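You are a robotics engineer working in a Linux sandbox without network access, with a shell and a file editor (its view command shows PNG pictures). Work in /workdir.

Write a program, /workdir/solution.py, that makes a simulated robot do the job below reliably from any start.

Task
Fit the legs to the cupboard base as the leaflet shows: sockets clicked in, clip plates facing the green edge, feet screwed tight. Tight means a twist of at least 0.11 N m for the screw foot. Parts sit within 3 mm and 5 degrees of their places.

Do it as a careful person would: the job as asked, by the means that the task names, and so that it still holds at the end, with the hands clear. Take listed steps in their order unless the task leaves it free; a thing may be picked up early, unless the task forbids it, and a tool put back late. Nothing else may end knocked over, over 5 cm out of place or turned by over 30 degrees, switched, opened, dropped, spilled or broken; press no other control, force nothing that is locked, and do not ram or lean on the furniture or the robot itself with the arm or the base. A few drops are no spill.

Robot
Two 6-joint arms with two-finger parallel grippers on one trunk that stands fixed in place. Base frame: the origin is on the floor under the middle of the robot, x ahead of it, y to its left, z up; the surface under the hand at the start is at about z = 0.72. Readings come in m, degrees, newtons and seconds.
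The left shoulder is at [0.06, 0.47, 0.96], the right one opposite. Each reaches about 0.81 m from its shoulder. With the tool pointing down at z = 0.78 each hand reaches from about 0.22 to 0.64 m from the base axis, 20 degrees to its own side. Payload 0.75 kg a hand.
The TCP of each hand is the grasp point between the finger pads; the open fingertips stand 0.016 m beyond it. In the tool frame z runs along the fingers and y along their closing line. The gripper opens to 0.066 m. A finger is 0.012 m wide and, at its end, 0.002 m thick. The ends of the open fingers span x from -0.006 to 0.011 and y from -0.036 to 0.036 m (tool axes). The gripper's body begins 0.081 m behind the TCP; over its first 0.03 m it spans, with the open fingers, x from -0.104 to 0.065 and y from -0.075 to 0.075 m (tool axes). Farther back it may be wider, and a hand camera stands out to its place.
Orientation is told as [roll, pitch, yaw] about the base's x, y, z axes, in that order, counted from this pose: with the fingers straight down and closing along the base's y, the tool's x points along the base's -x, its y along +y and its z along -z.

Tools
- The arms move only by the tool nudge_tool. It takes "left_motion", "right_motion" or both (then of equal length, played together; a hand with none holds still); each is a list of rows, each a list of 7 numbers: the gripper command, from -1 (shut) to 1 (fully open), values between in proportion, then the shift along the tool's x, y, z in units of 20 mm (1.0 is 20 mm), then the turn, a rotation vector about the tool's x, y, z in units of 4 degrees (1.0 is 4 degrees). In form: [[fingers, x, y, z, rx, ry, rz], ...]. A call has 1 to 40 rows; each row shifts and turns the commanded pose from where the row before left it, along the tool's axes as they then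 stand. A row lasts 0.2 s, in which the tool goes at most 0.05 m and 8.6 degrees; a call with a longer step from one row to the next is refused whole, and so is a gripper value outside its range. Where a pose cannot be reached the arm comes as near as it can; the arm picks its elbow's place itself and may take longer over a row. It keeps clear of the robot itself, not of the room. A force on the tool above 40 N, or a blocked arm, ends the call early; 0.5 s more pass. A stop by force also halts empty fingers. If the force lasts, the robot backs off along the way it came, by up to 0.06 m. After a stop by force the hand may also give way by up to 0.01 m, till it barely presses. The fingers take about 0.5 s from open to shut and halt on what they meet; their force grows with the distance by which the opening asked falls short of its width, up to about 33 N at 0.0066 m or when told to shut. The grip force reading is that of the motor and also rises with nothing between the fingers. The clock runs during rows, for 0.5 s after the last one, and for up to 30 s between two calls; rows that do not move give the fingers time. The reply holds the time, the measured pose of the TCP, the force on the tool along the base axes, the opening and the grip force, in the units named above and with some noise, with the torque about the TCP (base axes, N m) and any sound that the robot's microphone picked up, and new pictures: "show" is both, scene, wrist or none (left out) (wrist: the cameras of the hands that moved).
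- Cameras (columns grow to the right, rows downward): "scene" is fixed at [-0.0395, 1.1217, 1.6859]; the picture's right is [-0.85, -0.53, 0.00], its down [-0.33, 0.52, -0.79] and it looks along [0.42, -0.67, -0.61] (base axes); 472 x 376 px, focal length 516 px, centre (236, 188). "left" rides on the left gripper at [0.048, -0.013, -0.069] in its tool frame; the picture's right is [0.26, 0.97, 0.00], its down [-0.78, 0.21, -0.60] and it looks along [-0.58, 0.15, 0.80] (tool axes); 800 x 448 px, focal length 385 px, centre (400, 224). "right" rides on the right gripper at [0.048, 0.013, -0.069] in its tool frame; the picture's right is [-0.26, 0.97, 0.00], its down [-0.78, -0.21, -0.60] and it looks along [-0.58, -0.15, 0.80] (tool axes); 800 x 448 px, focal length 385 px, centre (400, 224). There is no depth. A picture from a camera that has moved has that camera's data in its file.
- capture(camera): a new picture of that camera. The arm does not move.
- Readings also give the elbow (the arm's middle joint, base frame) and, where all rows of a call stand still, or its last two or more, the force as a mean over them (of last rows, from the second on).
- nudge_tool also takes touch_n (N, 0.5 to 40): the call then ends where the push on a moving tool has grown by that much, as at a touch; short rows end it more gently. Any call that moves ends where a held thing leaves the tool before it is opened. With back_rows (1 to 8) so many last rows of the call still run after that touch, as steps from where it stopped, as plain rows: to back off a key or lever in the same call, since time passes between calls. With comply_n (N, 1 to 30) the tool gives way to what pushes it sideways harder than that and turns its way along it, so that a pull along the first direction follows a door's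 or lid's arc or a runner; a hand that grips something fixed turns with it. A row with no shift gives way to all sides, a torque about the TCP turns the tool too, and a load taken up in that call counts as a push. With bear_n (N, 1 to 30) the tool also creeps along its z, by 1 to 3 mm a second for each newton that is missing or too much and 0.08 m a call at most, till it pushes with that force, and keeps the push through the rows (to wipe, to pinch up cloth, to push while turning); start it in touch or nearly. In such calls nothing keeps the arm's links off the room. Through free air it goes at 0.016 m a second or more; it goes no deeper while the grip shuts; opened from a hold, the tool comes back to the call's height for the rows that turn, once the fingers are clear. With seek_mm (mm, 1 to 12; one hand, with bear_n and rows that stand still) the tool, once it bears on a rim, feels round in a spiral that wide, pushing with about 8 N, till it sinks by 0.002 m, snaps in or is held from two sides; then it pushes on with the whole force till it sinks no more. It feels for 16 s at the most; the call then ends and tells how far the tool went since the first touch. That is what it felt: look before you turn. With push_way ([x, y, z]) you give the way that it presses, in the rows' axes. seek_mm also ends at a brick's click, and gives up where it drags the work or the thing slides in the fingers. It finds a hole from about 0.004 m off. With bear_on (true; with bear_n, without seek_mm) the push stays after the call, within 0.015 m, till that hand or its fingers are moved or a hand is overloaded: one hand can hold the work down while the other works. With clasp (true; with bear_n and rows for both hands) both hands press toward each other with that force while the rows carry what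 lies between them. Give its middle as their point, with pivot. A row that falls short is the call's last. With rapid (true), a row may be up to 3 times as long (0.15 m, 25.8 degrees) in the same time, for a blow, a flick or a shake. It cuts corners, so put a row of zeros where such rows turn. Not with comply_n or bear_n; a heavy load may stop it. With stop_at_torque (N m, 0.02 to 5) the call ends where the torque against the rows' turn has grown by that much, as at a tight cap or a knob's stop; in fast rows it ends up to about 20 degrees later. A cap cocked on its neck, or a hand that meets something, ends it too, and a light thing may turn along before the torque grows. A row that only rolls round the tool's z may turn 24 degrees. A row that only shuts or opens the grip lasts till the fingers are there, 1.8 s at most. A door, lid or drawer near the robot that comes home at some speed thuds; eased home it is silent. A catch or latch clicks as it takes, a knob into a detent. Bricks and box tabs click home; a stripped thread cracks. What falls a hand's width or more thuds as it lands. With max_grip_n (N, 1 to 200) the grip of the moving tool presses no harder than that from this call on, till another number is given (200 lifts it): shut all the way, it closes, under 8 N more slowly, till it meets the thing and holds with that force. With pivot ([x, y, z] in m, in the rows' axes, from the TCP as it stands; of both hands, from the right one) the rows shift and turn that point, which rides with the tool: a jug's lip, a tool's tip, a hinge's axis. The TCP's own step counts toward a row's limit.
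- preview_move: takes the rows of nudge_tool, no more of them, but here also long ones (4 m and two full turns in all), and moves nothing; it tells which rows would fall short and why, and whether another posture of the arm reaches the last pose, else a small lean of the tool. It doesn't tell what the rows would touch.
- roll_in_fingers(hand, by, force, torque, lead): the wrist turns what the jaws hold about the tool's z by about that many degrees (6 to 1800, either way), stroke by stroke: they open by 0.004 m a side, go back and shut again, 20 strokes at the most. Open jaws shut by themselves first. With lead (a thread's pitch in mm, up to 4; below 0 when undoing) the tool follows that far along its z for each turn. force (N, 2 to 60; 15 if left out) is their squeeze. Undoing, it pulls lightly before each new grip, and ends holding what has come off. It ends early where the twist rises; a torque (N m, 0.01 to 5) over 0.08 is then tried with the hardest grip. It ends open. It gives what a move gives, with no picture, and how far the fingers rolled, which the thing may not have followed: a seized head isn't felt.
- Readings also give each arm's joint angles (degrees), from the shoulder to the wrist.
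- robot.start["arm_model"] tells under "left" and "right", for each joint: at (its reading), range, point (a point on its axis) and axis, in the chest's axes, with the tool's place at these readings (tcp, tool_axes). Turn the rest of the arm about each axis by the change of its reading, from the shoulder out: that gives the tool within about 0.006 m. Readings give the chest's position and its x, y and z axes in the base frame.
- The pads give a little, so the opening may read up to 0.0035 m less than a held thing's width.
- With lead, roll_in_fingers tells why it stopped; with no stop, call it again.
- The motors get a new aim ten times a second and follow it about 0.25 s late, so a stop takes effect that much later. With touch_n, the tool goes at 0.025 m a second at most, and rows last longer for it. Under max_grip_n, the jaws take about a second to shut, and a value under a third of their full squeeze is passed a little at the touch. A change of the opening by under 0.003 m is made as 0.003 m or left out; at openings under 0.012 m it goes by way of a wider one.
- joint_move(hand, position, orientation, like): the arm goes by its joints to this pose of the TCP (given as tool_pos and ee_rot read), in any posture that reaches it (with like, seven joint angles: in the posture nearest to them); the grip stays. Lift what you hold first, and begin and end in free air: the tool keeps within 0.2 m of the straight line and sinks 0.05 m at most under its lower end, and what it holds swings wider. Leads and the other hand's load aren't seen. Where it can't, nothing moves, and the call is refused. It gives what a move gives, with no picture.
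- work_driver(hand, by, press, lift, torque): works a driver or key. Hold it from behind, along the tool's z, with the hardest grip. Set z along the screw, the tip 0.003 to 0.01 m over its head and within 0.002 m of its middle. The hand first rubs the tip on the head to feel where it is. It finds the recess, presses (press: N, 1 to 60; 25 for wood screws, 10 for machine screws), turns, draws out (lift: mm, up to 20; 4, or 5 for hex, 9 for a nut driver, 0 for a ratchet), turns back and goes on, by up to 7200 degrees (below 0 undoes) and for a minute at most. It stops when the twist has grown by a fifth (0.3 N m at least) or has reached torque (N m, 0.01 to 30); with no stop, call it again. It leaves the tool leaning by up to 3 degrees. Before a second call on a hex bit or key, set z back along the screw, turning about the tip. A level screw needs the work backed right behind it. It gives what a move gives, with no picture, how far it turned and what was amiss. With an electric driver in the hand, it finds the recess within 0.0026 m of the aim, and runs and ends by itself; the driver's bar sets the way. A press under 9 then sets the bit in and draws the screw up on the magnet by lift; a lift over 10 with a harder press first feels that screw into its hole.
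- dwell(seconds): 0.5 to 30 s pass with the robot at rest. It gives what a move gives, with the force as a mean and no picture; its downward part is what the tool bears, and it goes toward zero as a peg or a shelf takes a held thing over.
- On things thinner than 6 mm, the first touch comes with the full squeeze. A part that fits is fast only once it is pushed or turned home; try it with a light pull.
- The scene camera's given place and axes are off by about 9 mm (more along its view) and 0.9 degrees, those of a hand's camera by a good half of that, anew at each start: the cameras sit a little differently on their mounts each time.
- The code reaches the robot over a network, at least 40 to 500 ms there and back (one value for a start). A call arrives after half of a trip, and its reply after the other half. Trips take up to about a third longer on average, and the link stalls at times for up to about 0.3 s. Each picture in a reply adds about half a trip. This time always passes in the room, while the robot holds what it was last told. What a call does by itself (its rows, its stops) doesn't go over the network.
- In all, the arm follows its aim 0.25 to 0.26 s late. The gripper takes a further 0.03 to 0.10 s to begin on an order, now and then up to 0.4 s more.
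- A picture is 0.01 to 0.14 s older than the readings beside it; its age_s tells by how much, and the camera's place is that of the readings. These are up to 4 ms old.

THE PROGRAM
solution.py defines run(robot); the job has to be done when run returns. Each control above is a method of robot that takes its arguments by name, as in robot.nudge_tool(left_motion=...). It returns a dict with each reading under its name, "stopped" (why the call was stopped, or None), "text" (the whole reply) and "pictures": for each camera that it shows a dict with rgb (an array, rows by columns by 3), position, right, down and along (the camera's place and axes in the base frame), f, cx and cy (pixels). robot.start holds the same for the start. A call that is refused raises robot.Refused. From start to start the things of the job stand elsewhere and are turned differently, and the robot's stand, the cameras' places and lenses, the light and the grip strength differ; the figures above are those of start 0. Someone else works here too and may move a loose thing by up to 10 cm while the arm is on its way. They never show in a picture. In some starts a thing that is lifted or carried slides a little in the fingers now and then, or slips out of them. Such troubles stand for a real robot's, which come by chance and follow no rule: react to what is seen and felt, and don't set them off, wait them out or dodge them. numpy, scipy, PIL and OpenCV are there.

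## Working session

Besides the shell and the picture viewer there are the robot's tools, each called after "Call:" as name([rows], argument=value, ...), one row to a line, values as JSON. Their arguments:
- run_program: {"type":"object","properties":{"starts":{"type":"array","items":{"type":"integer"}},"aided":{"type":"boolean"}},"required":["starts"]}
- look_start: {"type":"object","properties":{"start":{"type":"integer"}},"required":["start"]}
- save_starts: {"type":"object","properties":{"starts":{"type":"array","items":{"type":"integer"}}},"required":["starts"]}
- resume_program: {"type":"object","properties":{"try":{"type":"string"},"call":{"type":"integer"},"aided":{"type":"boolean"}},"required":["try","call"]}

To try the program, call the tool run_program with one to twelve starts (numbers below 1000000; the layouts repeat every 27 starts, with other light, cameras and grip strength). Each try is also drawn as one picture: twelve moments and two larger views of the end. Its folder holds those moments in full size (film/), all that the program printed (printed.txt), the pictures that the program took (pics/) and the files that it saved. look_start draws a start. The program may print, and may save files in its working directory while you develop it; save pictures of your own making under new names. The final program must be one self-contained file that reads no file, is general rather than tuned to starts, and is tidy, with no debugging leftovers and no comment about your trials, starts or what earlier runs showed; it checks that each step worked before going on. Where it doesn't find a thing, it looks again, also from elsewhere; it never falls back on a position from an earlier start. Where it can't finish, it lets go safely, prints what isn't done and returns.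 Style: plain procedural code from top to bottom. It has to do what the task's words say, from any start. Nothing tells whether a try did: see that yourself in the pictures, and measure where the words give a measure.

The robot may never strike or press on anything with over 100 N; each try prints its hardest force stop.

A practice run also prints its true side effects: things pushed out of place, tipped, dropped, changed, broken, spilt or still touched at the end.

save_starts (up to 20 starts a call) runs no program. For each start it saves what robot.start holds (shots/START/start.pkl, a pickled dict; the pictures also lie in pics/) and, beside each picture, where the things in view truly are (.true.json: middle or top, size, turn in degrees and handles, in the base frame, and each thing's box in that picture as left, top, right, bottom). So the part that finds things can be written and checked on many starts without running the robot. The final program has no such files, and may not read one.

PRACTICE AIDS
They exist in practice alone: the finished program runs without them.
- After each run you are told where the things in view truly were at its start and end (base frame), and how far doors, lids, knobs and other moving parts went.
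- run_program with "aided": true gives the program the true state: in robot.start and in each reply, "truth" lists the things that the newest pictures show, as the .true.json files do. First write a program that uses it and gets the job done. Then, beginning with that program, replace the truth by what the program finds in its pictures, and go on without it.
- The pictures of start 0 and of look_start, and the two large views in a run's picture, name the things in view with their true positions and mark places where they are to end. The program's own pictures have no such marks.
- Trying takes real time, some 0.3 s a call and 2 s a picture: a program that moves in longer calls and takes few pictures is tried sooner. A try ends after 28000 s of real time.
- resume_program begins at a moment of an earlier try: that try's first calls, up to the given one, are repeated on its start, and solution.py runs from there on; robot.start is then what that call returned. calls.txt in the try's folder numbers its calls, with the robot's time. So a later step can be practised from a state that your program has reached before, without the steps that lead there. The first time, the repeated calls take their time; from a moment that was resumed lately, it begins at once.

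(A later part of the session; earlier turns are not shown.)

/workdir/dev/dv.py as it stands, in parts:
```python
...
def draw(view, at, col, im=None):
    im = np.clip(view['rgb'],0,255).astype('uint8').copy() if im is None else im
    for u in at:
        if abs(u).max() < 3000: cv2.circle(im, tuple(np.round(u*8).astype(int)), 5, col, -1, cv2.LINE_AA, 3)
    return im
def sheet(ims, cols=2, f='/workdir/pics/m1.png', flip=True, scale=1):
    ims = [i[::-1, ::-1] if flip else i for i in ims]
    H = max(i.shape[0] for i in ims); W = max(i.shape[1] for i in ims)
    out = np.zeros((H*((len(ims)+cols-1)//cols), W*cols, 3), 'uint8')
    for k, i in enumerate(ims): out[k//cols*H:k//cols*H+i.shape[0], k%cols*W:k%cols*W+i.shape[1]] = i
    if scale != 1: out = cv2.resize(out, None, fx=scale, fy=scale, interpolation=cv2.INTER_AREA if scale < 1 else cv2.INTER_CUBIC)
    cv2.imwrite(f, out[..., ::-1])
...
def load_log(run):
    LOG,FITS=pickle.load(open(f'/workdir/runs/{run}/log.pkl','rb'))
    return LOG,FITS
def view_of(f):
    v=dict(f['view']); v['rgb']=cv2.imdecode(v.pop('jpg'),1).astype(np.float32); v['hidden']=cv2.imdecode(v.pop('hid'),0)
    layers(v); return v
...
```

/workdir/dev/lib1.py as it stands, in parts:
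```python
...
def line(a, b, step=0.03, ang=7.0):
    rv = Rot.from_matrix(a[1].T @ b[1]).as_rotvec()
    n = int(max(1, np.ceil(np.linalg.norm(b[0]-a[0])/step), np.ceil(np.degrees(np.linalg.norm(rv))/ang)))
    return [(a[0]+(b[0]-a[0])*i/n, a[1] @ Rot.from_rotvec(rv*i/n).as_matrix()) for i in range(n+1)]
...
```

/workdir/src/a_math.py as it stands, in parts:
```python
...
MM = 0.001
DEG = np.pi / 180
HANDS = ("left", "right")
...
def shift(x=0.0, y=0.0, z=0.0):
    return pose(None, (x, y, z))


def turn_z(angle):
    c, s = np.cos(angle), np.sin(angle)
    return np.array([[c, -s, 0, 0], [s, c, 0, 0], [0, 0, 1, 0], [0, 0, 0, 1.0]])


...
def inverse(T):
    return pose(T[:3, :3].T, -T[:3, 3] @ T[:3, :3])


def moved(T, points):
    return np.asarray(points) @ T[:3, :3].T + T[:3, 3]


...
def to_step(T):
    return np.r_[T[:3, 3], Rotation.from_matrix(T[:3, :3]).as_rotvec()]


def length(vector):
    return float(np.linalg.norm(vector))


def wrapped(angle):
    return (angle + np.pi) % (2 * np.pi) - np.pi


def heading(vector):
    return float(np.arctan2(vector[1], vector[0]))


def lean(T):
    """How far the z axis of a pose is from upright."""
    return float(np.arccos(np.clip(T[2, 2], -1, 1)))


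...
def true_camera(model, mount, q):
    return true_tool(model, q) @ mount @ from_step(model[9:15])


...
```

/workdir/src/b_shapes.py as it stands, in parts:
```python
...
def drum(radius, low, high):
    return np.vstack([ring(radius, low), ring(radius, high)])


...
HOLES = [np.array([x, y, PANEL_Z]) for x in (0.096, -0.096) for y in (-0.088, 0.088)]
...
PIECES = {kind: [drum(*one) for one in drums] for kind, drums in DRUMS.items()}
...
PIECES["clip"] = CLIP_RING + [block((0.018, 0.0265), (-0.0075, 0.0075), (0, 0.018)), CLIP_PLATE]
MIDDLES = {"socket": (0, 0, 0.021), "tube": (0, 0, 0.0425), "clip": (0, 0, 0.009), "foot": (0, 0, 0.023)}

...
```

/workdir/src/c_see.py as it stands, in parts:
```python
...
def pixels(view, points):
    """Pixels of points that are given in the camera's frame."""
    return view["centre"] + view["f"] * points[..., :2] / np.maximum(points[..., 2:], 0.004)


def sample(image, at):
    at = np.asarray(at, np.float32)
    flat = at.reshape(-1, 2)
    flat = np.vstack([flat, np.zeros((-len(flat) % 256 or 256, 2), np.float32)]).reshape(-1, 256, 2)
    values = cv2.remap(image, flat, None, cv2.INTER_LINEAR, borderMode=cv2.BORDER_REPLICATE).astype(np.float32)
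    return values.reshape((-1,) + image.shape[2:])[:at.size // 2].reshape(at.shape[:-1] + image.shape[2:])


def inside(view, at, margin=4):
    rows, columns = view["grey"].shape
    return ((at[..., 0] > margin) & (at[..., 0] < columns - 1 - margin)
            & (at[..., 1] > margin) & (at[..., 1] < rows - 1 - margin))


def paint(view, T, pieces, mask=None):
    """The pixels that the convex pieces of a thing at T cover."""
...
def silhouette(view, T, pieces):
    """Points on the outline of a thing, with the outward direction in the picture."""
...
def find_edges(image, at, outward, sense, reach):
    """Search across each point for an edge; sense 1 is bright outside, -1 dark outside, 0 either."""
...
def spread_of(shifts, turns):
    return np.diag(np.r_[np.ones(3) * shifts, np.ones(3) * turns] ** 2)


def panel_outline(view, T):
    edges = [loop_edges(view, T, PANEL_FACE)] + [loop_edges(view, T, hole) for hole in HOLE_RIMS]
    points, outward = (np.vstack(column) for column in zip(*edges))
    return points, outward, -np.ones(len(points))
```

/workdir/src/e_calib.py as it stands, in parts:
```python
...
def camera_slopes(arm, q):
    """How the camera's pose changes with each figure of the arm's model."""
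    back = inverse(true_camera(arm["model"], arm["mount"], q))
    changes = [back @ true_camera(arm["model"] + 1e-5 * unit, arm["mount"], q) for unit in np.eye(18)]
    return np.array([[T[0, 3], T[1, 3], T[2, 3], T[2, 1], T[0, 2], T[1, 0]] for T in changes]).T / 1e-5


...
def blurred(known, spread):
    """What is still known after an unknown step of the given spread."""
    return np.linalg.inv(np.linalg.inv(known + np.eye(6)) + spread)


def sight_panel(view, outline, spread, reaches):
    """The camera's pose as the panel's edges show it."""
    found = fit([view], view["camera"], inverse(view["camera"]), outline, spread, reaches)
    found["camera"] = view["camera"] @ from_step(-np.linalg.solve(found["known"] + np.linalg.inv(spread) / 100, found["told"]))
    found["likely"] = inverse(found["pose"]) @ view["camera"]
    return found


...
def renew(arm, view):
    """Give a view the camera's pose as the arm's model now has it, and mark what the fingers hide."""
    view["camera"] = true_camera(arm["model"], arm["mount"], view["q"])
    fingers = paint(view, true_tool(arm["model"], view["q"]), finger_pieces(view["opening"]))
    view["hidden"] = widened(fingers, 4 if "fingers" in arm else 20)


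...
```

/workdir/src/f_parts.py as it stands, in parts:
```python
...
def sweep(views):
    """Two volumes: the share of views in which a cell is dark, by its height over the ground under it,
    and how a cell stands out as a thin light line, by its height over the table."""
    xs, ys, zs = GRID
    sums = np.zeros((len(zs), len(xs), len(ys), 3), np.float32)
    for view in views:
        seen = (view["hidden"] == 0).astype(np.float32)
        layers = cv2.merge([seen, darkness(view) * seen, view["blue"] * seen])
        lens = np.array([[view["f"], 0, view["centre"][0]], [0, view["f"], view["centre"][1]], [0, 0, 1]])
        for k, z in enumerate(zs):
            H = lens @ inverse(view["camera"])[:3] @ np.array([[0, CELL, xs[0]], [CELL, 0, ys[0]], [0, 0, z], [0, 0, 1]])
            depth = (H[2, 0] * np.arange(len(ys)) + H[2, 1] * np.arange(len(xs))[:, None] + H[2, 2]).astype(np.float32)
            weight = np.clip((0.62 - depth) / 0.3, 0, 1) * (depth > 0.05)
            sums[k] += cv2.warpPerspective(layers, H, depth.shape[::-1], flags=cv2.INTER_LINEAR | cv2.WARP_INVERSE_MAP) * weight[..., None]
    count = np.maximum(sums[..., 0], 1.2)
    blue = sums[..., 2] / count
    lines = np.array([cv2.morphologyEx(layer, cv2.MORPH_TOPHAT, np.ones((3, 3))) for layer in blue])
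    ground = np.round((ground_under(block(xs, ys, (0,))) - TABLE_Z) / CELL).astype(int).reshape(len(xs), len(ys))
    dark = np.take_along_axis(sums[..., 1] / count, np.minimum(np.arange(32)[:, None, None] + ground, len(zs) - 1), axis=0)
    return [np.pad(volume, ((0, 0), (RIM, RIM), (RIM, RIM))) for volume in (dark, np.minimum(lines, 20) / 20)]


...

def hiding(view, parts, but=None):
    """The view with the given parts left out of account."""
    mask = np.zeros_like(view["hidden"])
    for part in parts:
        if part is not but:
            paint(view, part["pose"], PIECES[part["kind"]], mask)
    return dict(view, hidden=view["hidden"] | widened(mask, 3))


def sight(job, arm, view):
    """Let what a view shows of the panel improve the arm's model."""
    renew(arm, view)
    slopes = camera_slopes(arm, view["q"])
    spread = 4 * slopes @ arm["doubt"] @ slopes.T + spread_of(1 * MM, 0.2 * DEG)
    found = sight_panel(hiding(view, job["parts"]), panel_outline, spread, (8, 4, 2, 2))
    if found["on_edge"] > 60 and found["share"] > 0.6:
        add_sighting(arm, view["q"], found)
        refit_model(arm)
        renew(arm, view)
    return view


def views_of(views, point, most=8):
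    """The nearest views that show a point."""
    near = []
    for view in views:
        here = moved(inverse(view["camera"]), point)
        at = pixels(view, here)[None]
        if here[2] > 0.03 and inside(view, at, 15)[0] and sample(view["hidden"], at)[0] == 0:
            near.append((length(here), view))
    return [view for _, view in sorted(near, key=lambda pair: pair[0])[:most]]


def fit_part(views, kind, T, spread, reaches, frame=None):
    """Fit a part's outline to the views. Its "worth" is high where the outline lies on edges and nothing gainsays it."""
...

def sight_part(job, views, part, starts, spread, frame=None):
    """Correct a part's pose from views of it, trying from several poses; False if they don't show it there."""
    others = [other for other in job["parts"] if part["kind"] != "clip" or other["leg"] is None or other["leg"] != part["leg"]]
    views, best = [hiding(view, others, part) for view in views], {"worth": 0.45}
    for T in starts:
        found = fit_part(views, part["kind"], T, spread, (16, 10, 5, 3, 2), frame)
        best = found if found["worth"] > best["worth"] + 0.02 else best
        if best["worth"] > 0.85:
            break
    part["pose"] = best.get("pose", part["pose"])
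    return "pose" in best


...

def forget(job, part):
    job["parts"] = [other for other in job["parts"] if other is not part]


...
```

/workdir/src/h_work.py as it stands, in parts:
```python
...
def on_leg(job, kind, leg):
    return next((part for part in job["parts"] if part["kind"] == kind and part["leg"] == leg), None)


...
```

```bash
cd /workdir && python - <<'E'
import re
p='src/f_parts.py'; s=open(p).read()
a=s.index('def sight(job, arm, view):'); b=s.index('def views_of(')
s=s[:a]+'''def shove_spread(arm, slide, turn):
    """The doubt that a slide and a turn of the panel add to the arm's model."""
    effect = np.zeros((18, 3))
    effect[6:8, :2] = np.eye(2) * slide
    effect[[0, 6, 7], 2] = np.array([1, -arm["model"][7], arm["model"][6]]) * turn
    return effect @ effect.T


def sight(job, arm, view):
    """Let what a view shows of the panel improve the arm's model. The panel has play, and it may have been shoved."""
    renew(arm, view)
    slopes, shown = camera_slopes(arm, view["q"]), hiding(view, job["parts"])
    for slide, turn, reaches, least, share in ((0.3 * MM, 0.07 * DEG, (8, 4, 2, 2), 60, 0.6), (8 * MM, 2 * DEG, (30, 16, 8, 4, 2, 2), 110, 0.75)):
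        doubt = arm["doubt"] + shove_spread(arm, slide, turn)
        spread = slopes @ doubt @ slopes.T
        found = sight_panel(shown, panel_outline, 4 * spread + spread_of(1 * MM, 0.2 * DEG), reaches)
        miss = to_step(inverse(view["camera"]) @ found["camera"])
        weight = blurred(found["known"], spread + spread_of(0.3 * MM, 0.04 * DEG))
        if found["on_edge"] > least and found["share"] > share and miss @ weight @ miss < 40:
            gain = doubt @ slopes.T @ weight
            arm["model"], arm["doubt"] = arm["model"] + gain @ miss, doubt - gain @ slopes @ doubt
            break
    renew(arm, view)
    return view


'''+s[b:]
open(p,'w').write(s)
E
cat > dev/t41.py <<'E'
import sys
from dv import *
import dv
HALF={'socket':(0,0,.021),'tube':(0,0,.0425),'foot':(0,0,.023),'clip':(.0065,0,.013)}
_sp=dv.sight_panel; REC=[]
def sp(*a):
    f=_sp(*a); REC.append(f); return f
dv.sight_panel=sp
for run in sys.argv[1:]:
    L,F=load_log(run); st=sorted(glob.glob(f'/workdir/runs/{run}/state*.pkl'),key=lambda p:int(p.split('state')[-1][:-4]))[0]
    job=pickle.load(open(st,'rb')); m0={h:job[h]['model'].copy() for h in HANDS}; old=[];new=[]; line=[]
    for f in F:
        v=view_of(f); arm=job[v['hand']]; cam=v['camera']; REC.clear(); mb=arm['model'].copy()
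        job['parts']=f['parts']+[dict(kind=f['kind'],pose=f['after'])]
        dv.sight(job,arm,v); T=v['camera']@inverse(cam)@f['after']
        ts=[t for t in f['truth'] if t[0]==f['kind']]
        pan=[t for t in L[f['call']-1].get('truth',[]) if 'panel' in t['name']]
        if ts and f['ok']:
            c=moved(f['after'],HALF[f['kind']]); t=min(ts,key=lambda t:length(t[1]-c)); old.append((c-t[1])*1e3); new.append((moved(T,HALF[f['kind']])-t[1])*1e3)
        ch=(mb!=arm['model']).any()
        if len(REC)>1 or not ch: line.append(f"#{f['call']}:{'SHOVE' if ch else 'none'} "+'/'.join(f"{r['on_edge']}({r['share']:.2f})" for r in REC)+(f" {((arm['model']-mb)[6:8]*1e3).round(1)}" if ch else ''))
    print(run,len(F),'rms old',np.sqrt(np.mean(np.square(old),0)),'new',np.sqrt(np.mean(np.square(new),0))); print('  ',' | '.join(line))
E
cd dev && python t41.py 014_start2 014_start3 014_start4 014_start0
```

```text
014_start2 63 rms old [1.043 0.875 1.265] new [1.143 1.079 1.324]
   #35:none 21(1.00)/21(1.00) | #64:none 243(0.98)/246(0.99) | #71:none 258(1.00)/258(1.00) | #202:none 50(0.62)/56(0.62) | #219:none 0(0.00)/0(0.00) | #262:none 53(1.00)/54(1.00) | #270:none 41(1.00)/41(0.98) | #279:none 37(1.00)/37(1.00) | #282:none 9(1.00)/9(1.00) | #285:none 23(1.00)/23(1.00) | #288:none 2(1.00)/1(1.00) | #291:none 22(1.00)/22(1.00) | #294:none 0(0.00)/0(0.00) | #297:none 24(1.00)/24(1.00) | #300:none 7(1.00)/8(1.00) | #303:none 26(1.00)/26(0.96) | #306:none 6(1.00)/6(1.00) | #309:none 37(1.00)/37(1.00) | #312:none 11(1.00)/12(1.00) | #315:none 35(1.00)/35(1.00) | #318:none 19(1.00)/19(1.00) | #321:none 28(1.00)/28(1.00) | #324:none 8(1.00)/7(1.00) | #327:none 36(1.00)/35(1.00) | #330:none 9(1.00)/8(1.00) | #333:none 30(1.00)/30(1.00) | #336:none 8(1.00)/8(1.00) | #339:none 41(1.00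)/41(1.00) | #342:none 13(1.00)/14(1.00)
014_start3 35 rms old [0.814 0.668 0.84 ] new [0.99  0.605 0.82 ]
   #68:none 46(1.00)/46(0.98) | #115:none 31(1.00)/32(1.00) | #151:none 0(0.00)/0(0.00) | #166:none 0(0.00)/0(0.00) | #197:none 38(0.72)/47(0.82)
014_start4 35 rms old [2.382 1.858 0.752] new [4.156 2.047 0.359]
   #76:SHOVE 239(1.00)/238(1.00) [8.2 3.2] | #223:none 47(0.32)/122(0.65)
014_start0 69 rms old [0.709 0.784 0.967] new [0.834 0.807 0.993]
   #40:none 52(1.00)/52(1.00) | #75:none 14(1.00)/17(0.77) | #118:none 0(0.00)/0(0.00) | #128:none 54(1.00)/54(1.00) | #147:none 24(1.00)/24(1.00) | #160:none 0(0.00)/0(0.00) | #177:none 0(0.00)/0(0.00) | #203:none 0(0.00)/0(0.00) | #261:none 0(0.00)/0(0.00) | #266:none 0(0.00)/0(0.00) | #275:none 0(0.00)/0(0.00) | #326:none 55(1.00)/55(1.00) | #346:none 0(0.00)/0(0.00) | #353:none 0(0.00)/0(0.00) | #360:none 0(0.00)/0(0.00) | #367:none 0(0.00)/0(0.00) | #374:none 0(0.00)/0(0.00) | #381:none 0(0.00)/0(0.00) | #388:none 0(0.00)/0(0.00) | #395:none 0(0.00)/0(0.00) | #402:none 0(0.00)/0(0.00) | #409:none 0(0.00)/0(0.00) | #416:none 0(0.00)/0(0.00) | #423:none 0(0.00)/0(0.00) | #430:none 0(0.00)/0(0.00) | #437:none 0(0.00)/0(0.00) | #448:none 54(1.00)/54(1.00) | #464:none 55(1.00)/55(1.00)
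```

```bash
cd /workdir && cat > dev/t42.py <<'E'
import sys
from dv import *
import dv
for run in sys.argv[1:]:
    L,F=load_log(run); st=sorted(glob.glob(f'/workdir/runs/{run}/state*.pkl'),key=lambda p:int(p.split('state')[-1][:-4]))[0]
    job=pickle.load(open(st,'rb')); obs=[]
    for f in F:
        v=view_of(f); arm=job[v['hand']]; shown=hiding(v,f['parts']+[dict(kind=f['kind'],pose=f['after'])])
        found=sight_panel(shown,panel_outline,spread_of(4*MM,1*DEG),(16,8,4,2,2))
        obs.append(dict(call=f['call'],hand=v['hand'],q=v['q'],camera=found['camera'],known=found['known'],n=found['on_edge'],share=found['share'],tag=f['tag']))
    pickle.dump(({h:job[h] for h in HANDS},obs),open(f'cache/obs_{run}.pkl','wb'))
E
cd dev && python t42.py 014_start2 014_start3 014_start4 014_start0 013_start5 013_start2 2>&1 | tail -3; cat > t43.py <<'E'
from dv import *
import copy
def run(name,slide,turn,qj,white,verbose=False):
    job,obs=pickle.load(open(f'cache/obs_{name}.pkl','rb')); out=[]
    for o in obs:
        if o['n']<60 or o['share']<.6: continue
        arm=job[o['hand']]; S=camera_slopes(arm,o['q']); doubt=arm['doubt']+shove_spread(arm,slide*MM,turn*DEG)+np.diag(np.r_[np.full(6,qj*DEG),np.zeros(12)]**2)
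        spread=S@doubt@S.T; miss=to_step(inverse(true_camera(arm['model'],arm['mount'],o['q']))@o['camera'])
        noise=spread_of(white[0]*MM,white[1]*DEG); W=blurred(o['known'],spread+noise); chi=miss@W@miss
        nll=chi-np.linalg.slogdet(W)[1]
        if verbose: print(o['call'],o['hand'][0],o['tag'][:20],o['n'],'chi %.1f'%chi,((spread+noise)@W@miss*np.repeat([1e3,1/DEG],3)).round(2))
        if chi>150: doubt=doubt+shove_spread(arm,8*MM,2*DEG); W=blurred(o['known'],S@doubt@S.T+noise)
        else: out.append((chi,nll))
        G=doubt@S.T@W; arm['model']=arm['model']+G@miss; arm['doubt']=doubt-G@S@doubt
    return out
names=[p.split('obs_')[1][:-4] for p in glob.glob('cache/obs_*')]
for cfg in [(.3,.07,0,(.3,.04)),(.3,.07,.03,(.3,.04)),(.3,.07,.06,(.3,.04)),(.3,.07,0,(.3,.1)),(.3,.07,.03,(.3,.1)),(.15,.04,.03,(.3,.1)),(.15,.04,.03,(.2,.06)),(.15,.04,.015,(.15,.04)),(.15,.04,0,(.5,.1)),(.05,.02,0,(.3,.1))]:
    o=np.array(sum((run(n,*cfg) for n in names),[])); print(cfg,len(o),'chi pct',np.percentile(o[:,0],[50,90,97,100]).round(1),'nll %.2f'%o[:,1].mean())
run('014_start2',.3,.07,0,(.3,.04),True)
E
python t43.py
```

```text
(0.3, 0.07, 0, (0.3, 0.04)) 193 chi pct [ 2.2 11.9 41.8 75.9] nll -60.30
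(0.3, 0.07, 0.03, (0.3, 0.04)) 193 chi pct [ 1.5  6.7 23.  84.4] nll -60.28
(0.3, 0.07, 0.06, (0.3, 0.04)) 193 chi pct [ 1.   4.4 17.7 78. ] nll -59.34
(0.3, 0.07, 0, (0.3, 0.1)) 193 chi pct [ 1.6  7.7 29.2 46.8] nll -60.15
(0.3, 0.07, 0.03, (0.3, 0.1)) 194 chi pct [  1.2   5.2  19.1 148. ] nll -59.46
(0.15, 0.04, 0.03, (0.3, 0.1)) 193 chi pct [ 1.4  6.1 21.4 49.1] nll -59.84
(0.15, 0.04, 0.03, (0.2, 0.06)) 193 chi pct [ 1.8  8.1 27.7 80.6] nll -59.99
(0.15, 0.04, 0.015, (0.15, 0.04)) 193 chi pct [ 2.7 13.9 56.1 94.1] nll -59.50
(0.15, 0.04, 0, (0.5, 0.1)) 193 chi pct [ 1.6  8.2 22.4 47. ] nll -59.95
(0.05, 0.02, 0, (0.3, 0.1)) 193 chi pct [ 2.7 15.  38.3 90. ] nll -58.87
42 l sight_held<hover_ove 287 chi 2.7 [-0.01 -0.47 -0.31  0.01  0.   -0.03]
47 l sight_resting<let_go 355 chi 1.2 [ 0.2  -0.18 -0.17  0.02 -0.01 -0.01]
49 r sight_resting<take_h 268 chi 12.0 [-1.11  0.42 -0.18 -0.04 -0.03 -0.11]
57 r sight_resting<take_h 271 chi 4.2 [-0.54  0.35  0.02 -0.02  0.06 -0.07]
64 r sight_held<hover_ove 241 chi 51.0 [ 0.44  2.05 -0.66 -0.15  0.04  0.15]
71 r sight_held<put_on_le 255 chi 23.5 [ 0.59  1.46  0.17 -0.03  0.15  0.02]
83 r sight_resting<let_go 277 chi 10.8 [-0.16  0.92 -0.12 -0.05  0.05  0.04]
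85 l sight_resting<take_h 137 chi 9.3 [-0.08 -1.06 -0.91  0.04  0.07  0.02]
91 l sight_held<hover_ove 141 chi 1.8 [-0.36 -0.29  0.08 -0.    0.04 -0.03]
106 l sight_resting<let_go 100 chi 0.3 [-0.19  0.02  0.09 -0.   -0.01 -0.  ]
107 l sight_resting<take_h 61 chi 5.7 [ 0.52 -0.74 -0.35  0.01  0.07  0.01]
114 l sight_held<hover_ove 70 chi 3.9 [-0.39  0.76  0.58 -0.03  0.09 -0.04]
129 l sight_resting<let_go 166 chi 2.1 [ 0.02 -0.02 -0.21 -0.01 -0.13  0.08]
130 l sight_resting<take_h 167 chi 3.9 [ 0.72 -0.06  0.19 -0.01 -0.05  0.09]
137 l sight_held<hover_ove 186 chi 1.3 [ 0.19  0.47  0.27 -0.01 -0.03  0.04]
147 l sight_resting<let_go 247 chi 2.2 [-0.19  0.26 -0.08 -0.02 -0.01 -0.04]
149 r sight_resting<take_h 174 chi 33.0 [-1.44 -1.63 -2.63  0.06  0.16 -0.12]
156 r sight_held<hover_ove 91 chi 5.0 [ 0.28  0.53  0.45 -0.05 -0.01  0.04]
163 r sight_resting<let_go 171 chi 6.4 [ 0.44  0.36 -0.36 -0.04 -0.07  0.08]
165 l sight_resting<take_h 228 chi 7.0 [-1.08  0.16  0.46 -0.07  0.1  -0.05]
172 l sight_held<hover_ove 94 chi 2.0 [ 0.36  0.01  0.04 -0.01  0.08 -0.02]
183 l sight_resting<let_go 132 chi 1.7 [-0.14 -0.22  0.22  0.02 -0.02  0.03]
184 l sight_resting<take_h 106 chi 4.5 [ 0.22 -0.13  0.34  0.04 -0.03  0.05]
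191 l sight_held<hover_ove 133 chi 1.7 [-0.02  0.1   0.12 -0.02  0.03 -0.02]
201 l sight_resting<let_go 128 chi 4.9 [-0.52  0.59  0.56 -0.04  0.03 -0.02]
207 l sight_held<hover_ove 245 chi 3.7 [ 1.07 -0.12 -0.05  0.01 -0.08  0.12]
217 l sight_resting<let_go 268 chi 1.0 [ 0.41 -0.01 -0.    0.    0.   -0.  ]
224 r sight_held<hover_ove 112 chi 14.5 [ 1.49 -0.14 -0.8  -0.03 -0.08  0.23]
232 r sight_resting<let_go 177 chi 3.9 [ 0.6  -0.13 -0.45 -0.03 -0.04  0.1 ]
234 l sight_resting<take_h 179 chi 336.4 [-2.19  2.24  3.56  0.55  0.04 -0.19]
240 l sight_held<hover_ove 94 chi 75.9 [ 5.57 -0.49 -1.03  0.08  0.13  0.09]
246 l sight_held<put_on_le 106 chi 8.0 [ 1.35 -0.02 -0.02  0.02 -0.01  0.07]
249 l sight_held<put_on_le 108 chi 3.2 [ 0.62 -0.22 -0.12  0.02 -0.02  0.05]
253 l sight_held<put_on_le 108 chi 0.7 [ 0.2  -0.19 -0.12  0.01  0.    0.02]
264 r sight_resting<take_h 155 chi 29.0 [ 0.31  1.64  1.52 -0.09  0.15  0.05]
278 r sight_resting<let_go 78 chi 2.0 [ 0.3  -0.07 -0.13  0.02  0.08 -0.01]
```

```bash
cd /workdir/dev && cat > t43.py <<'E'
from dv import *
def run(name,levels,white,verbose=False):
    job,obs=pickle.load(open(f'cache/obs_{name}.pkl','rb')); out=[]
    for o in obs:
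        if o['n']<60 or o['share']<.6: continue
        arm=job[o['hand']]; S=camera_slopes(arm,o['q']); miss=to_step(inverse(true_camera(arm['model'],arm['mount'],o['q']))@o['camera'])
        for k,(play,slide,turn,lim) in enumerate(levels):
            doubt=arm['doubt']+shove_spread(arm,slide*MM,turn*DEG); local=np.diag(np.r_[np.full(6,play*DEG),np.zeros(12)]**2)
            W=blurred(o['known'],S@(doubt+local)@S.T+spread_of(white[0]*MM,white[1]*DEG)); chi=miss@W@miss
            if chi<lim: break
        pull=S.T@W@miss
        if verbose and k: print(name,o['call'],o['hand'][0],o['tag'][:20],o['n'],k,'chi %.1f'%chi,'local',(local@pull)[:6]/DEG,'shift',(doubt@pull)[6:8]*1e3)
        out.append((chi,chi-np.linalg.slogdet(W)[1]+5*k,k))
        arm['model']=arm['model']+doubt@pull; arm['doubt']=doubt-doubt@S.T@W@S@doubt
    return out
names=[p.split('obs_')[1][:-4] for p in glob.glob('cache/obs_*')]
for play,slide,white in [(.03,.2,(.3,.04)),(.06,.2,(.3,.04)),(.06,.2,(.15,.03)),(.06,.1,(.15,.03)),(.1,.1,(.15,.03)),(.04,.2,(.15,.03)),(.04,.2,(.1,.02)),(.04,.3,(.1,.02))]:
    lv=[(play,slide,slide/4,18),(.3,.5,.12,18),(.3,8,2,40)]
    o=np.array(sum((run(n,lv,white) for n in names),[])); print(play,slide,white,len(o),'chi pct',np.percentile(o[:,0],[50,90,97,100]).round(1),'nll %.2f'%o[:,1].mean(),np.bincount(o[:,2].astype(int)))
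np.set_printoptions(precision=2)
for n in names: run(n,[(.05,.2,.05,18),(.3,.5,.12,18),(.3,8,2,40)],(.2,.03),True)
E
python t43.py
```

```text
0.03 0.2 (0.3, 0.04) 195 chi pct [ 1.8  8.  13.9 23.5] nll -60.20 [180  13   2]
0.06 0.2 (0.3, 0.04) 195 chi pct [ 1.3  5.8 10.4 23.6] nll -59.40 [186   7   2]
0.06 0.2 (0.15, 0.03) 195 chi pct [ 1.4  5.9 11.4 23.8] nll -59.59 [185   8   2]
0.06 0.1 (0.15, 0.03) 195 chi pct [ 1.7  7.1 12.  23.7] nll -59.65 [185   8   2]
0.1 0.1 (0.15, 0.03) 195 chi pct [ 1.2  6.2 10.7 23.6] nll -58.09 [190   3   2]
0.04 0.2 (0.15, 0.03) 195 chi pct [ 1.8  8.7 11.9 23.6] nll -60.18 [181  12   2]
0.04 0.2 (0.1, 0.02) 195 chi pct [ 1.8  9.3 12.3 23.7] nll -60.15 [179  14   2]
0.04 0.3 (0.1, 0.02) 195 chi pct [ 1.6  8.6 11.7 23.7] nll -60.11 [182  11   2]
013_start5 175 r sight_resting<take_h 126 1 chi 3.0 local [-0.19  0.09  0.31 -0.1   0.1  -0.2 ] shift [ 0.52 -0.93]
014_start4 76 l sight_held<hover_ove 238 1 chi 8.9 local [ 0.12  0.2  -0.25  0.1  -0.36  0.32] shift [1.65 0.32]
014_start4 203 l sight_resting<let_go 154 1 chi 10.7 local [-0.16  0.43 -0.42  0.14 -0.38  0.  ] shift [ 0.32 -0.75]
014_start4 223 l sight_resting<let_go 162 2 chi 23.7 local [-0.17 -0.06 -0.17 -0.74 -0.41 -0.52] shift [-36.29 -12.61]
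013_start2 143 r sight_resting<take_h 185 1 chi 2.8 local [ 0.02  0.06  0.16 -0.3   0.14 -0.01] shift [-0.25 -0.15]
014_start2 234 l sight_resting<take_h 179 2 chi 9.8 local [ 0.04  0.37  0.12 -0.51 -0.15 -0.08] shift [12.01 -9.51]
014_start2 240 l sight_held<hover_ove 94 1 chi 10.2 local [ 0.31  0.18  0.39 -0.27  0.22 -0.03] shift [3.17 7.62]
014_start2 246 l sight_held<put_on_le 106 1 chi 4.6 local [ 0.21  0.19  0.3  -0.28  0.14 -0.08] shift [-0.92  0.72]
014_start2 249 l sight_held<put_on_le 108 1 chi 3.3 local [ 0.13  0.2   0.27 -0.27  0.11 -0.06] shift [-0.84  0.35]
014_start2 253 l sight_held<put_on_le 108 1 chi 2.8 local [ 0.09  0.2   0.24 -0.27  0.08 -0.07] shift [-0.84  0.16]
```

```bash
cd /workdir/dev && python - <<'E'
from dv import *
ims=[]
for run,c in (('014_start2',234),('014_start2',240),('014_start4',223),('014_start4',76)):
    L,F=load_log(run); f=[f for f in F if f['call']==c][0]; job,obs=pickle.load(open(f'cache/obs_{run}.pkl','rb')); o=[o for o in obs if o['call']==c][0]
    v=view_of(f); im=np.ascontiguousarray((255*(v['rgb']/255)**.9).astype('uint8'))
    draw(v,pixels(v,moved(inverse(v['camera']),panel_outline(v,np.eye(4))[0])),(0,200,0),im)
    v['camera']=o['camera']; draw(v,pixels(v,moved(inverse(v['camera']),panel_outline(v,np.eye(4))[0])),(255,0,0),im)
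    ims.append(im); print(c,(v['q']/DEG).round(),o['share'])
sheet(ims)
E
```

```text
234 [-68.  52.  61.  21.  55. -57.] 0.9835164835164835
240 [-51.  35.  73.  22.  66. -73.] 0.9894736842105263
223 [-44.  52.  52.  18.  40. -34.] 0.9257142857142857
76 [-56.  59.  51.  40.  31. -56.] 1.0
```

View /workdir/pics/m1.png

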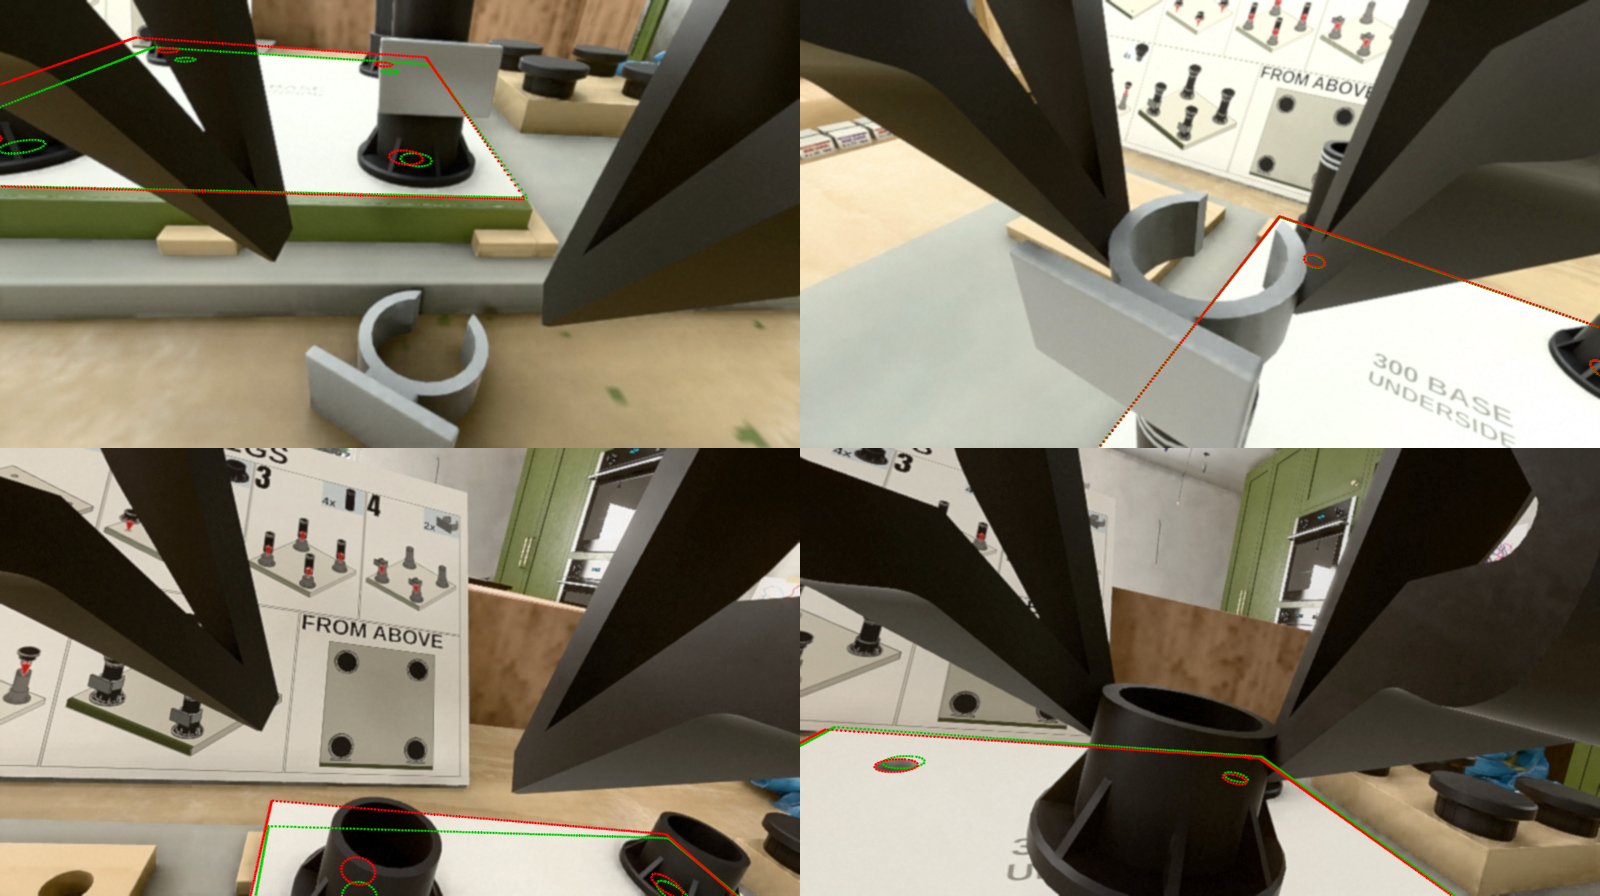

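```bash
cd /workdir && python - <<'E'
p='src/f_parts.py'; s=open(p).read()
a=s.index('def shove_spread('); b=s.index('def views_of(')
s=s[:a]+'''# What may explain a picture of the panel, from the usual to the rare: the joints' unread play and the panel's slide,
# with how far to seek its edges, and how many of their points must be found.
SURPRISES = [(0.04 * DEG, 0.2 * MM, (8, 4, 2, 2), 60, 0.6), (0.3 * DEG, 0.5 * MM, (12, 6, 3, 2, 2), 80, 0.7),
             (0.3 * DEG, 8 * MM, (30, 16, 8, 4, 2, 2), 110, 0.8)]


def sight(job, arm, view):
    """Let what a view shows of the panel improve the arm's model: for good, and a little more for this posture alone."""
    arm["model"] = arm["lasting"]
    renew(arm, view)
    slopes, shown = camera_slopes(arm, view["q"]), hiding(view, job["parts"])
    shoves = np.zeros((18, 3))
    shoves[[6, 7, 0, 6, 7], [0, 1, 2, 2, 2]] = 1, 1, 4, -4 * arm["model"][7], 4 * arm["model"][6]
    for play, slide, reaches, least, share in SURPRISES:
        doubt, passing = arm["doubt"] + shoves @ shoves.T * slide ** 2, np.diag(np.r_[np.full(6, play ** 2), np.zeros(12)])
        spread = slopes @ (doubt + passing) @ slopes.T + spread_of(0.2 * MM, 0.03 * DEG)
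        found = sight_panel(shown, panel_outline, 4 * spread + spread_of(1 * MM, 0.2 * DEG), reaches)
        miss, weight = to_step(inverse(view["camera"]) @ found["camera"]), blurred(found["known"], spread)
        if found["on_edge"] > least and found["share"] > share and miss @ weight @ miss < 20:
            arm["lasting"] = arm["lasting"] + doubt @ slopes.T @ weight @ miss
            arm["model"] = arm["lasting"] + passing @ slopes.T @ weight @ miss
            arm["doubt"] = doubt - doubt @ slopes.T @ weight @ slopes @ doubt
            break
    renew(arm, view)
    return view


'''+s[b:]
s=s.replace('''        for view in views:
            renew(job[view["hand"]], view)
''','')
open(p,'w').write(s)
p='src/e_calib.py'; s=open(p).read()
s=s.replace('''    for view in views:
        renew(arm, view)
    return sum(''','''    arm["lasting"] = arm["model"]
    for view in views:
        renew(arm, view)
    return sum(''')
open(p,'w').write(s)
p='dev/t41.py'; s=open(p).read()
s=s.replace("old=[];new=[]; line=[]","old=[];new=[]; line=[]\n    for h in HANDS: job[h]['lasting']=job[h]['model']").replace("mb=arm['model'].copy()","mb=arm['lasting'].copy()").replace("ch=(mb!=arm['model']).any()","ch=(mb!=arm['lasting']).any()").replace("if len(REC)>1 or not ch:","if len(REC)>1 and (ch or REC[0]['in_sight']>70):")
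open(p,'w').write(s)
E
cd dev && python t41.py 014_start2 014_start3 014_start4 014_start0 013_start5; grep -h -B4 "heard: snap" ../runs/014_start[023]/say.txt | grep -o "low.*" | sed -E 's/ +/ /g' | awk '{printf "%s %s| ", $(NF>5?4:4), $NF} END {print ""}' | cut -c1-1200
```

```text
014_start2 63 rms old [1.043 0.875 1.265] new [0.992 0.942 0.968]
   #202:none 51(0.65)/46(0.55)/56(0.62)
014_start3 35 rms old [0.814 0.668 0.84 ] new [0.942 0.619 0.738]
   
014_start4 35 rms old [2.382 1.858 0.752] new [3.908 2.081 0.418]
   #76:SHOVE 236(0.98)/238(1.00) [1.6 0.2] | #223:none 47(0.32)/160(0.89)/172(0.89)
014_start0 69 rms old [0.709 0.784 0.967] new [0.813 0.816 0.972]
   
013_start5 44 rms old [0.856 0.569 0.788] new [0.825 0.704 0.899]
   #175:SHOVE 116(0.64)/128(0.70) [ 0.4 -0.8]
-86.3 747.5]| -86.3 747.3]| -86.4 747.3]| -86.4 747.3]| -86.3 snap']| 87.4 761.8]| 87.9 758.4]| 87.8 751.5]| 88. 750.3]| 88.1 snap']| 752.2] 752.2]| 751.6] 751.6]| 747.4] 747.4]| 746.1] 746.1]| 740.8] snap']| 761.3] 761.3]| 750.9] 750.9]| 750.2] 750.2]| 749.8] 749.8]| 746.6] snap']| -88.5 758.9]| -86.5 751.7]| -87.7 747.5]| -87.9 745.1]| -87.7 snap']| 89.6 748.5]| 89.9 748.6]| 89.9 748.3]| 89.6 747.7]| 89.3 snap']| 749.1] 749.1]| 746.7] 746.7]| 746.5] 746.5]| 746.4] 746.4]| 745.8] snap']| 759.5] 759.5]| 759.3] 759.3]| 750.6] 750.6]| 747.3] 747.3]| 745.6] snap']| -87.9 750.5]| -87.7 748.9]| -87.7 748.3]| -87.6 745.8]| -87.6 snap']| 86.2 752.6]| 88.9 750.9]| 90. 750.6]| 89.9 747.9]| 89.3 snap']| 748.4] 748.4]| 748.2] 748.2]| 747.7] 747.7]| 747.4] 747.4]| 747.1] snap']| 760.1] 760.1]| 752.5] 752.5]| 751.3] 751.3]| 748.5] 748.5]| 746.9] snap']| 
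```

```bash
cd /workdir/dev && python - <<'E'
from dv import *
for run in ('014_start0','014_start2','014_start3','014_start4','013_start5'):
    L,F=load_log(run)
    for i,l in enumerate(L):
        if any('snap' in e for e in l['ex']):
            h=l['hand']; P=np.array(l[h+'_tool_pos']); zs=[]
            for m in L[i-7:i+2]:
                ts=[t for t in m.get('truth',[]) if 'socket' in t['name'] and length(np.array(t['centre'][:2])-P[:2])<.04]
                zs.append(f"{ts[0]['centre'][2]*1e3:.0f}/{m[h+'_wrist_force'][2]:.0f}" if ts else '-')
            print(run,i+1,*zs)
E
```

```text
014_start0 52 771/19 769/23 769/24 769/22 768/21 768/22 768/21 768/19 768/-2
014_start0 71 780/2 778/-3 783/-3 783/2 780/1 773/10 772/11 768/14 768/-4
014_start0 90 779/-3 779/-2 782/-3 773/11 772/14 769/20 769/22 767/23 767/-6
014_start0 108 779/0 780/1 780/-4 782/-4 772/12 772/13 771/17 768/18 768/-2
014_start2 80 784/-4 781/-1 785/2 782/2 775/5 771/11 768/17 767/24 767/1
014_start2 103 784/-2 773/10 771/12 769/17 769/20 769/24 769/30 768/29 767/1
014_start2 126 781/-0 773/8 771/14 771/18 769/21 769/24 769/29 768/27 767/2
014_start2 144 805/2 779/2 783/-2 781/1 781/1 772/12 769/14 767/20 767/1
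014_start3 63 806/3 782/1 781/0 773/11 772/15 771/20 769/19 768/25 768/3
014_start3 89 789/-4 780/-5 782/1 774/9 772/14 771/18 768/22 767/28 767/2
014_start3 111 780/2 774/8 772/14 769/19 769/24 769/19 769/18 768/17 768/-1
014_start3 126 - 810/2 784/1 781/2 773/10 772/14 769/17 768/23 768/-4
014_start4 63 784/-4 785/-2 785/-3 777/2 772/7 771/14 768/21 768/23 768/2
013_start5 68 783/-3 777/1 783/-3 772/11 772/15 771/18 769/19 768/24 768/3
013_start5 103 781/3 775/9 772/11 771/19 769/18 768/19 768/18 768/15 768/0
013_start5 136 780/2 780/-2 780/-3 781/-2 783/-1 772/9 771/13 767/13 767/4
013_start5 154 797/1 781/2 779/1 773/11 772/15 770/20 769/23 768/24 768/0
```

```bash
cd /workdir && python - <<'E'
p='src/b_shapes.py'; s=open(p).read()
s=s.replace('''MIDDLES = {''','''PIECES["tube over clip"] = [drum(0.016, 0.046, 0.085)]
MIDDLES = {''')
open(p,'w').write(s)
p='src/f_parts.py'; s=open(p).read()
a=s.index('def sight_part('); b=s.index('def forget(')
s=s[:a]+'''def in_the_way(job, part):
    """The parts that may hide a part. A clip on a leg lies in front of its socket and of its tube's lower half."""
    others = [other for other in job["parts"] if other is not part]
    if part["kind"] != "clip" or part["leg"] is None:
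        return others
    return ([other for other in others if other["leg"] != part["leg"] or other["kind"] == "foot"]
            + [dict(on_leg(job, "tube", part["leg"]), kind="tube over clip")])


def sight_part(job, views, part, starts, spread, frame=None, least=0.45):
    """Correct a part's pose from views of it, trying from several poses; False if they don't show it there."""
    views, best = [hiding(view, in_the_way(job, part)) for view in views], {"worth": least}
    for T in starts:
        found = fit_part(views, part["kind"], T, spread, (16, 10, 5, 3, 2), frame)
        best = found if found["worth"] > best["worth"] + 0.02 else best
        if best["worth"] > 0.85:
            break
    part["pose"] = best.get("pose", part["pose"])
    return "pose" in best


def sight_resting(job, views, part, least=0.45):
    """As sight_part, for a part that is loose on the bench or sits on a leg."""
    starts = [shift(z=z * MM) @ part["pose"] for z in (0, 4, -4)]
    if part["leg"] is None:
        tilt = 1.5 * DEG if lean(part["pose"]) < 8 * DEG else 5 * DEG
        return sight_part(job, views, part, starts, spread_of((5 * MM, 5 * MM, 2 * MM), (tilt, tilt, 8 * DEG)))
    if part["kind"] == "clip":
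        starts += [part["pose"] @ turn_z(turn * DEG) for turn in (12, -12, 24, -24, 36, -36)]
    spread = spread_of((0.6 * MM, 0.6 * MM, 3 * MM), (2.5 * DEG, 2.5 * DEG, 8 * DEG))
    return sight_part(job, views, part, starts, spread, shift(*HOLES[part["leg"]]), least)


'''+s[b:]
s=s.replace('''def hiding(view, parts, but=None):
    """The view with the given parts left out of account."""
    mask = np.zeros_like(view["hidden"])
    for part in parts:
        if part is not but:
            paint(view, part["pose"], PIECES[part["kind"]], mask)
''','''def hiding(view, parts):
    """The view with the given parts left out of account."""
    mask = np.zeros_like(view["hidden"])
    for part in parts:
        paint(view, part["pose"], PIECES[part["kind"]], mask)
''')
open(p,'w').write(s)
E
cat > dev/t44.py <<'E'
import sys
from dv import *
import dv
HALF={'clip':(.0065,0,.013)}
base=dv.clip_outline
def either(view,T):
    p,o,s=base(view,T); return p,o,s*(length((inverse(T)@view['camera'])[:3,3])>.2)
def either2(view,T):
    p,o,s=either(view,T)
    if s.any(): return p,o,s
    q,w=silhouette(view,T,PIECES['clip']); k=(q[:,0]>.026)&(q[:,2]<.025)
    return np.vstack([p,q[k]]),np.vstack([o,w[k]]),np.zeros(len(p)+k.sum())
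for run in sys.argv[1:]:
    L,F=load_log(run)
    for f in F:
        if f['kind']!='clip': continue
        v=view_of(f); out=f"{run[-1]} #{f['call']} {f['tag'][:18]:18} {f['leg']} "
        for ol in (base,either,either2):
            dv.clip_outline=ol
            for dz,dy in ((0,0),(0,20)):
                part=dict(kind='clip',pose=shift(y=dy*MM)@f['before'],leg=f['leg']); job={'parts':f['parts']+[part]}
                vs=[hiding(v,in_the_way(job,part))]; r=fit_part(vs,'clip',part['pose'],f['spread'],(16,10,5,3,2),f['frame'])
                c=moved(r['pose'],HALF['clip']); t=min([t for t in f['truth'] if t[0]=='clip'],key=lambda t:length(t[1]-c))
                out+=f"| {r['worth']:.2f} {((c-t[1])*1e3).round(1)} {wrapped(heading(r['pose'][:3,0])-(t[2]-90)*DEG)/DEG:.1f} " if not dy else f"({r['worth']:.2f})"
        print(out)
E
cd dev && python t44.py 014_start2 014_start0 014_start3
```

```text
2 #219 sight_resting<take None | 0.76 [-0.9 -0.4  0.9] 0.7 (0.12)| 0.81 [-1.  -0.4  1.3] 0.6 (0.13)| 0.70 [-0.6 -1.2 -0.4] 0.7 (0.13)
2 #224 sight_held<hover_o None | 0.54 [ 0.7 -0.5 -0.5] 0.1 (0.04)| 0.63 [ 0.4 -0.4  0.2] 0.5 (0.07)| 0.61 [ 0.2 -0.4  0.1] 0.4 (0.06)
2 #232 sight_resting<let_ 2 | 0.61 [-0.1 -0.2 -0.5] 0.2 (0.31)| 0.71 [-0.  -0.2 -0.7] 0.5 (0.33)| 0.73 [-0.2 -0.2 -0.2] 0.4 (0.39)
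2 #234 sight_resting<take None | 0.68 [-1.1  0.3  1.2] -0.1 (0.07)| 0.69 [-1.   0.2  0.8] -0.4 (0.13)| 0.66 [ 0.4 -0.3 -0.6] -0.1 (0.12)
2 #240 sight_held<hover_o None | 0.59 [-2.  -1.6  1.4] 0.3 (0.32)| 0.50 [-2.7 -1.5  2. ] -1.3 (0.38)| 0.57 [ 0.4 -0.5 -0.5] 0.5 (0.31)
2 #246 sight_held<put_on_ None | 0.58 [-2.6 -1.4  1.5] -0.4 (0.24)| 0.68 [-2.4 -1.2  1.3] -0.6 (0.32)| 0.70 [-0.1 -0.1 -0.7] -0.2 (0.33)
2 #249 sight_held<put_on_ None | 0.52 [-1.8 -1.2  1.1] 1.0 (0.23)| 0.66 [-2.3 -1.5  1.6] -0.1 (0.36)| 0.67 [-0.  -0.3 -0.3] 0.1 (0.33)
2 #253 sight_held<put_on_ None | 0.50 [-2.6 -1.7  1.4] 1.0 (0.21)| 0.69 [-2.8 -1.8  1.6] 0.6 (0.26)| 0.64 [-0.4 -0.5 -0.4] 0.5 (0.26)
2 #262 sight_resting<let_ 3 | 0.60 [-1.8 -1.4  2.5] 0.3 (0.23)| 0.73 [-1.2 -1.5  0.9] 0.3 (0.32)| 0.65 [-0.4 -1.4 -0.3] -0.1 (0.21)
0 #177 sight_resting<take None | 0.62 [-0.5  0.2  0.4] -0.3 (0.08)| 0.62 [-0.5  0.2  0.5] -0.3 (0.17)| 0.59 [-0.6  0.2  0.5] -0.3 (0.18)
0 #203 sight_resting<take None | 0.57 [-0.1  0.7  1.4] -0.2 (0.07)| 0.58 [-0.1  0.7  1.4] -0.2 (0.15)| 0.58 [-0.1  0.7  1.3] -0.2 (0.18)
0 #208 sight_held<hover_o None | 0.57 [ 1.  -0.1 -0.5] -0.4 (0.27)| 0.58 [ 1.  -0.  -0.3] -0.7 (0.27)| 0.59 [ 0.2  0.4 -2. ] 1.2 (0.23)
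0 #218 sight_resting<let_ 2 | 0.85 [ 0.9 -1.2 -1. ] 0.6 (0.35)| 0.87 [ 0.8 -1.2 -1.1] 0.6 (0.10)| 0.79 [ 1.  -1.  -0.4] 0.4 (0.19)
0 #219 sight_resting<take None | 0.57 [-0.5 -0.1  0.9] -1.0 (0.13)| 0.56 [-0.4 -0.1  0.9] -1.0 (0.19)| 0.59 [ 0.2  1.1 -0.7] -0.1 (0.19)
0 #226 sight_held<hover_o None | 0.54 [-0.6  0.3  0.6] -0.7 (0.12)| 0.57 [-0.6  0.3  0.6] -0.7 (0.20)| 0.56 [-0.6  0.4  0.6] -0.6 (0.18)
0 #231 sight_resting<let_ None | 0.54 [0.2 0.4 0.5] 0.1 (0.08)| 0.54 [0.  0.3 0.6] 0.0 (0.11)| 0.58 [ 0.5  0.7 -0. ] -0.4 (0.14)
0 #233 sight_resting<take None | 0.64 [0.5 0.8 2.8] 0.1 (0.08)| 0.66 [0.5 0.9 3.2] 0.1 (0.14)| 0.65 [0.3 0.3 1.6] 0.2 (0.14)
0 #240 sight_held<hover_o None | 0.47 [ 0.7  0.6 -0.9] 0.6 (0.25)| 0.59 [ 0.8  0.5 -0.6] 0.4 (0.22)| 0.55 [0.1 0.1 0.5] 0.6 (0.24)
0 #250 sight_resting<let_ 3 | 0.51 [ 0.1 -0.9  0.1] 1.8 (0.18)| 0.60 [-0.  -0.7  1.7] 0.1 (0.21)| 0.64 [-0.1 -0.7  2. ] 0.3 (0.23)
3 #219 sight_resting<take None | 0.05 [ 39.8 -58.6  -0.3] -9.7 (0.19)| 0.09 [ 39.1 -55.3   0.3] -6.9 (0.22)| 0.06 [ 39.2 -55.5   0.3] -7.1 (0.21)
3 #241 sight_resting<take None | 0.66 [ 0.3 -0.4 -0.3] 0.3 (0.26)| 0.69 [ 0.3 -0.5 -0. ] 0.3 (0.22)| 0.69 [ 0.5 -0.4 -0.2] 0.3 (0.17)
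3 #246 sight_held<hover_o None | 0.42 [-1.2 -0.2  1.7] 0.0 (0.15)| 0.61 [-1.2 -0.   1.6] -0.6 (0.19)| 0.57 [ 1.3  0.2 -0.8] -0.3 (0.22)
3 #254 sight_resting<let_ 2 | 0.54 [0.5 0.1 0.3] 0.5 (0.24)| 0.66 [ 0.4 -0.8  0.7] 0.8 (0.26)| 0.63 [ 0.5 -0.8  0.5] 0.7 (0.25)
```

```bash
cd /workdir/dev && cat > t45.py <<'E'
from dv import *
import dv
exec(open('t44.py').read().split('for run in')[0].split('import dv')[1])
dv.clip_outline=either2; ims=[]
for run,c in (('014_start2',224),('014_start2',246),('014_start0',177),('014_start0',240),('014_start3',246),('014_start2',234)):
    L,F=load_log(run); f=[f for f in F if f['call']==c][0]; v=view_of(f)
    r=fit_part([v],'clip',f['before'],f['spread'],(16,10,5,3,2),f['frame']); T=r['pose']
    im=np.ascontiguousarray(v['rgb'].astype('uint8')); p,o,s=either2(v,T); at=pixels(v,moved(inverse(v['camera'])@T,p)); keep=inside(v,at)&(sample(v['hidden'],at)==0)
    off,st=find_edges(v['blue'],at[keep],o[keep],s[keep],2); good=(st>4)&(abs(off)<1)
    HW=150; c0=np.clip(pixels(v,moved(inverse(v['camera'])@T,(.012,0,.015))).astype(int),(HW,HW),(800-HW,448-HW))
    im=cv2.resize(im[c0[1]-HW:c0[1]+HW,c0[0]-HW:c0[0]+HW],None,fx=2,fy=2,interpolation=cv2.INTER_CUBIC); at=(at-(c0-HW))*2+.5
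    draw(v,at[keep][good],(0,255,0),im); draw(v,at[keep][~good],(255,0,0),im); ims.append(im)
sheet(ims,3)
E
python t45.py
```

```text
(no output)
```

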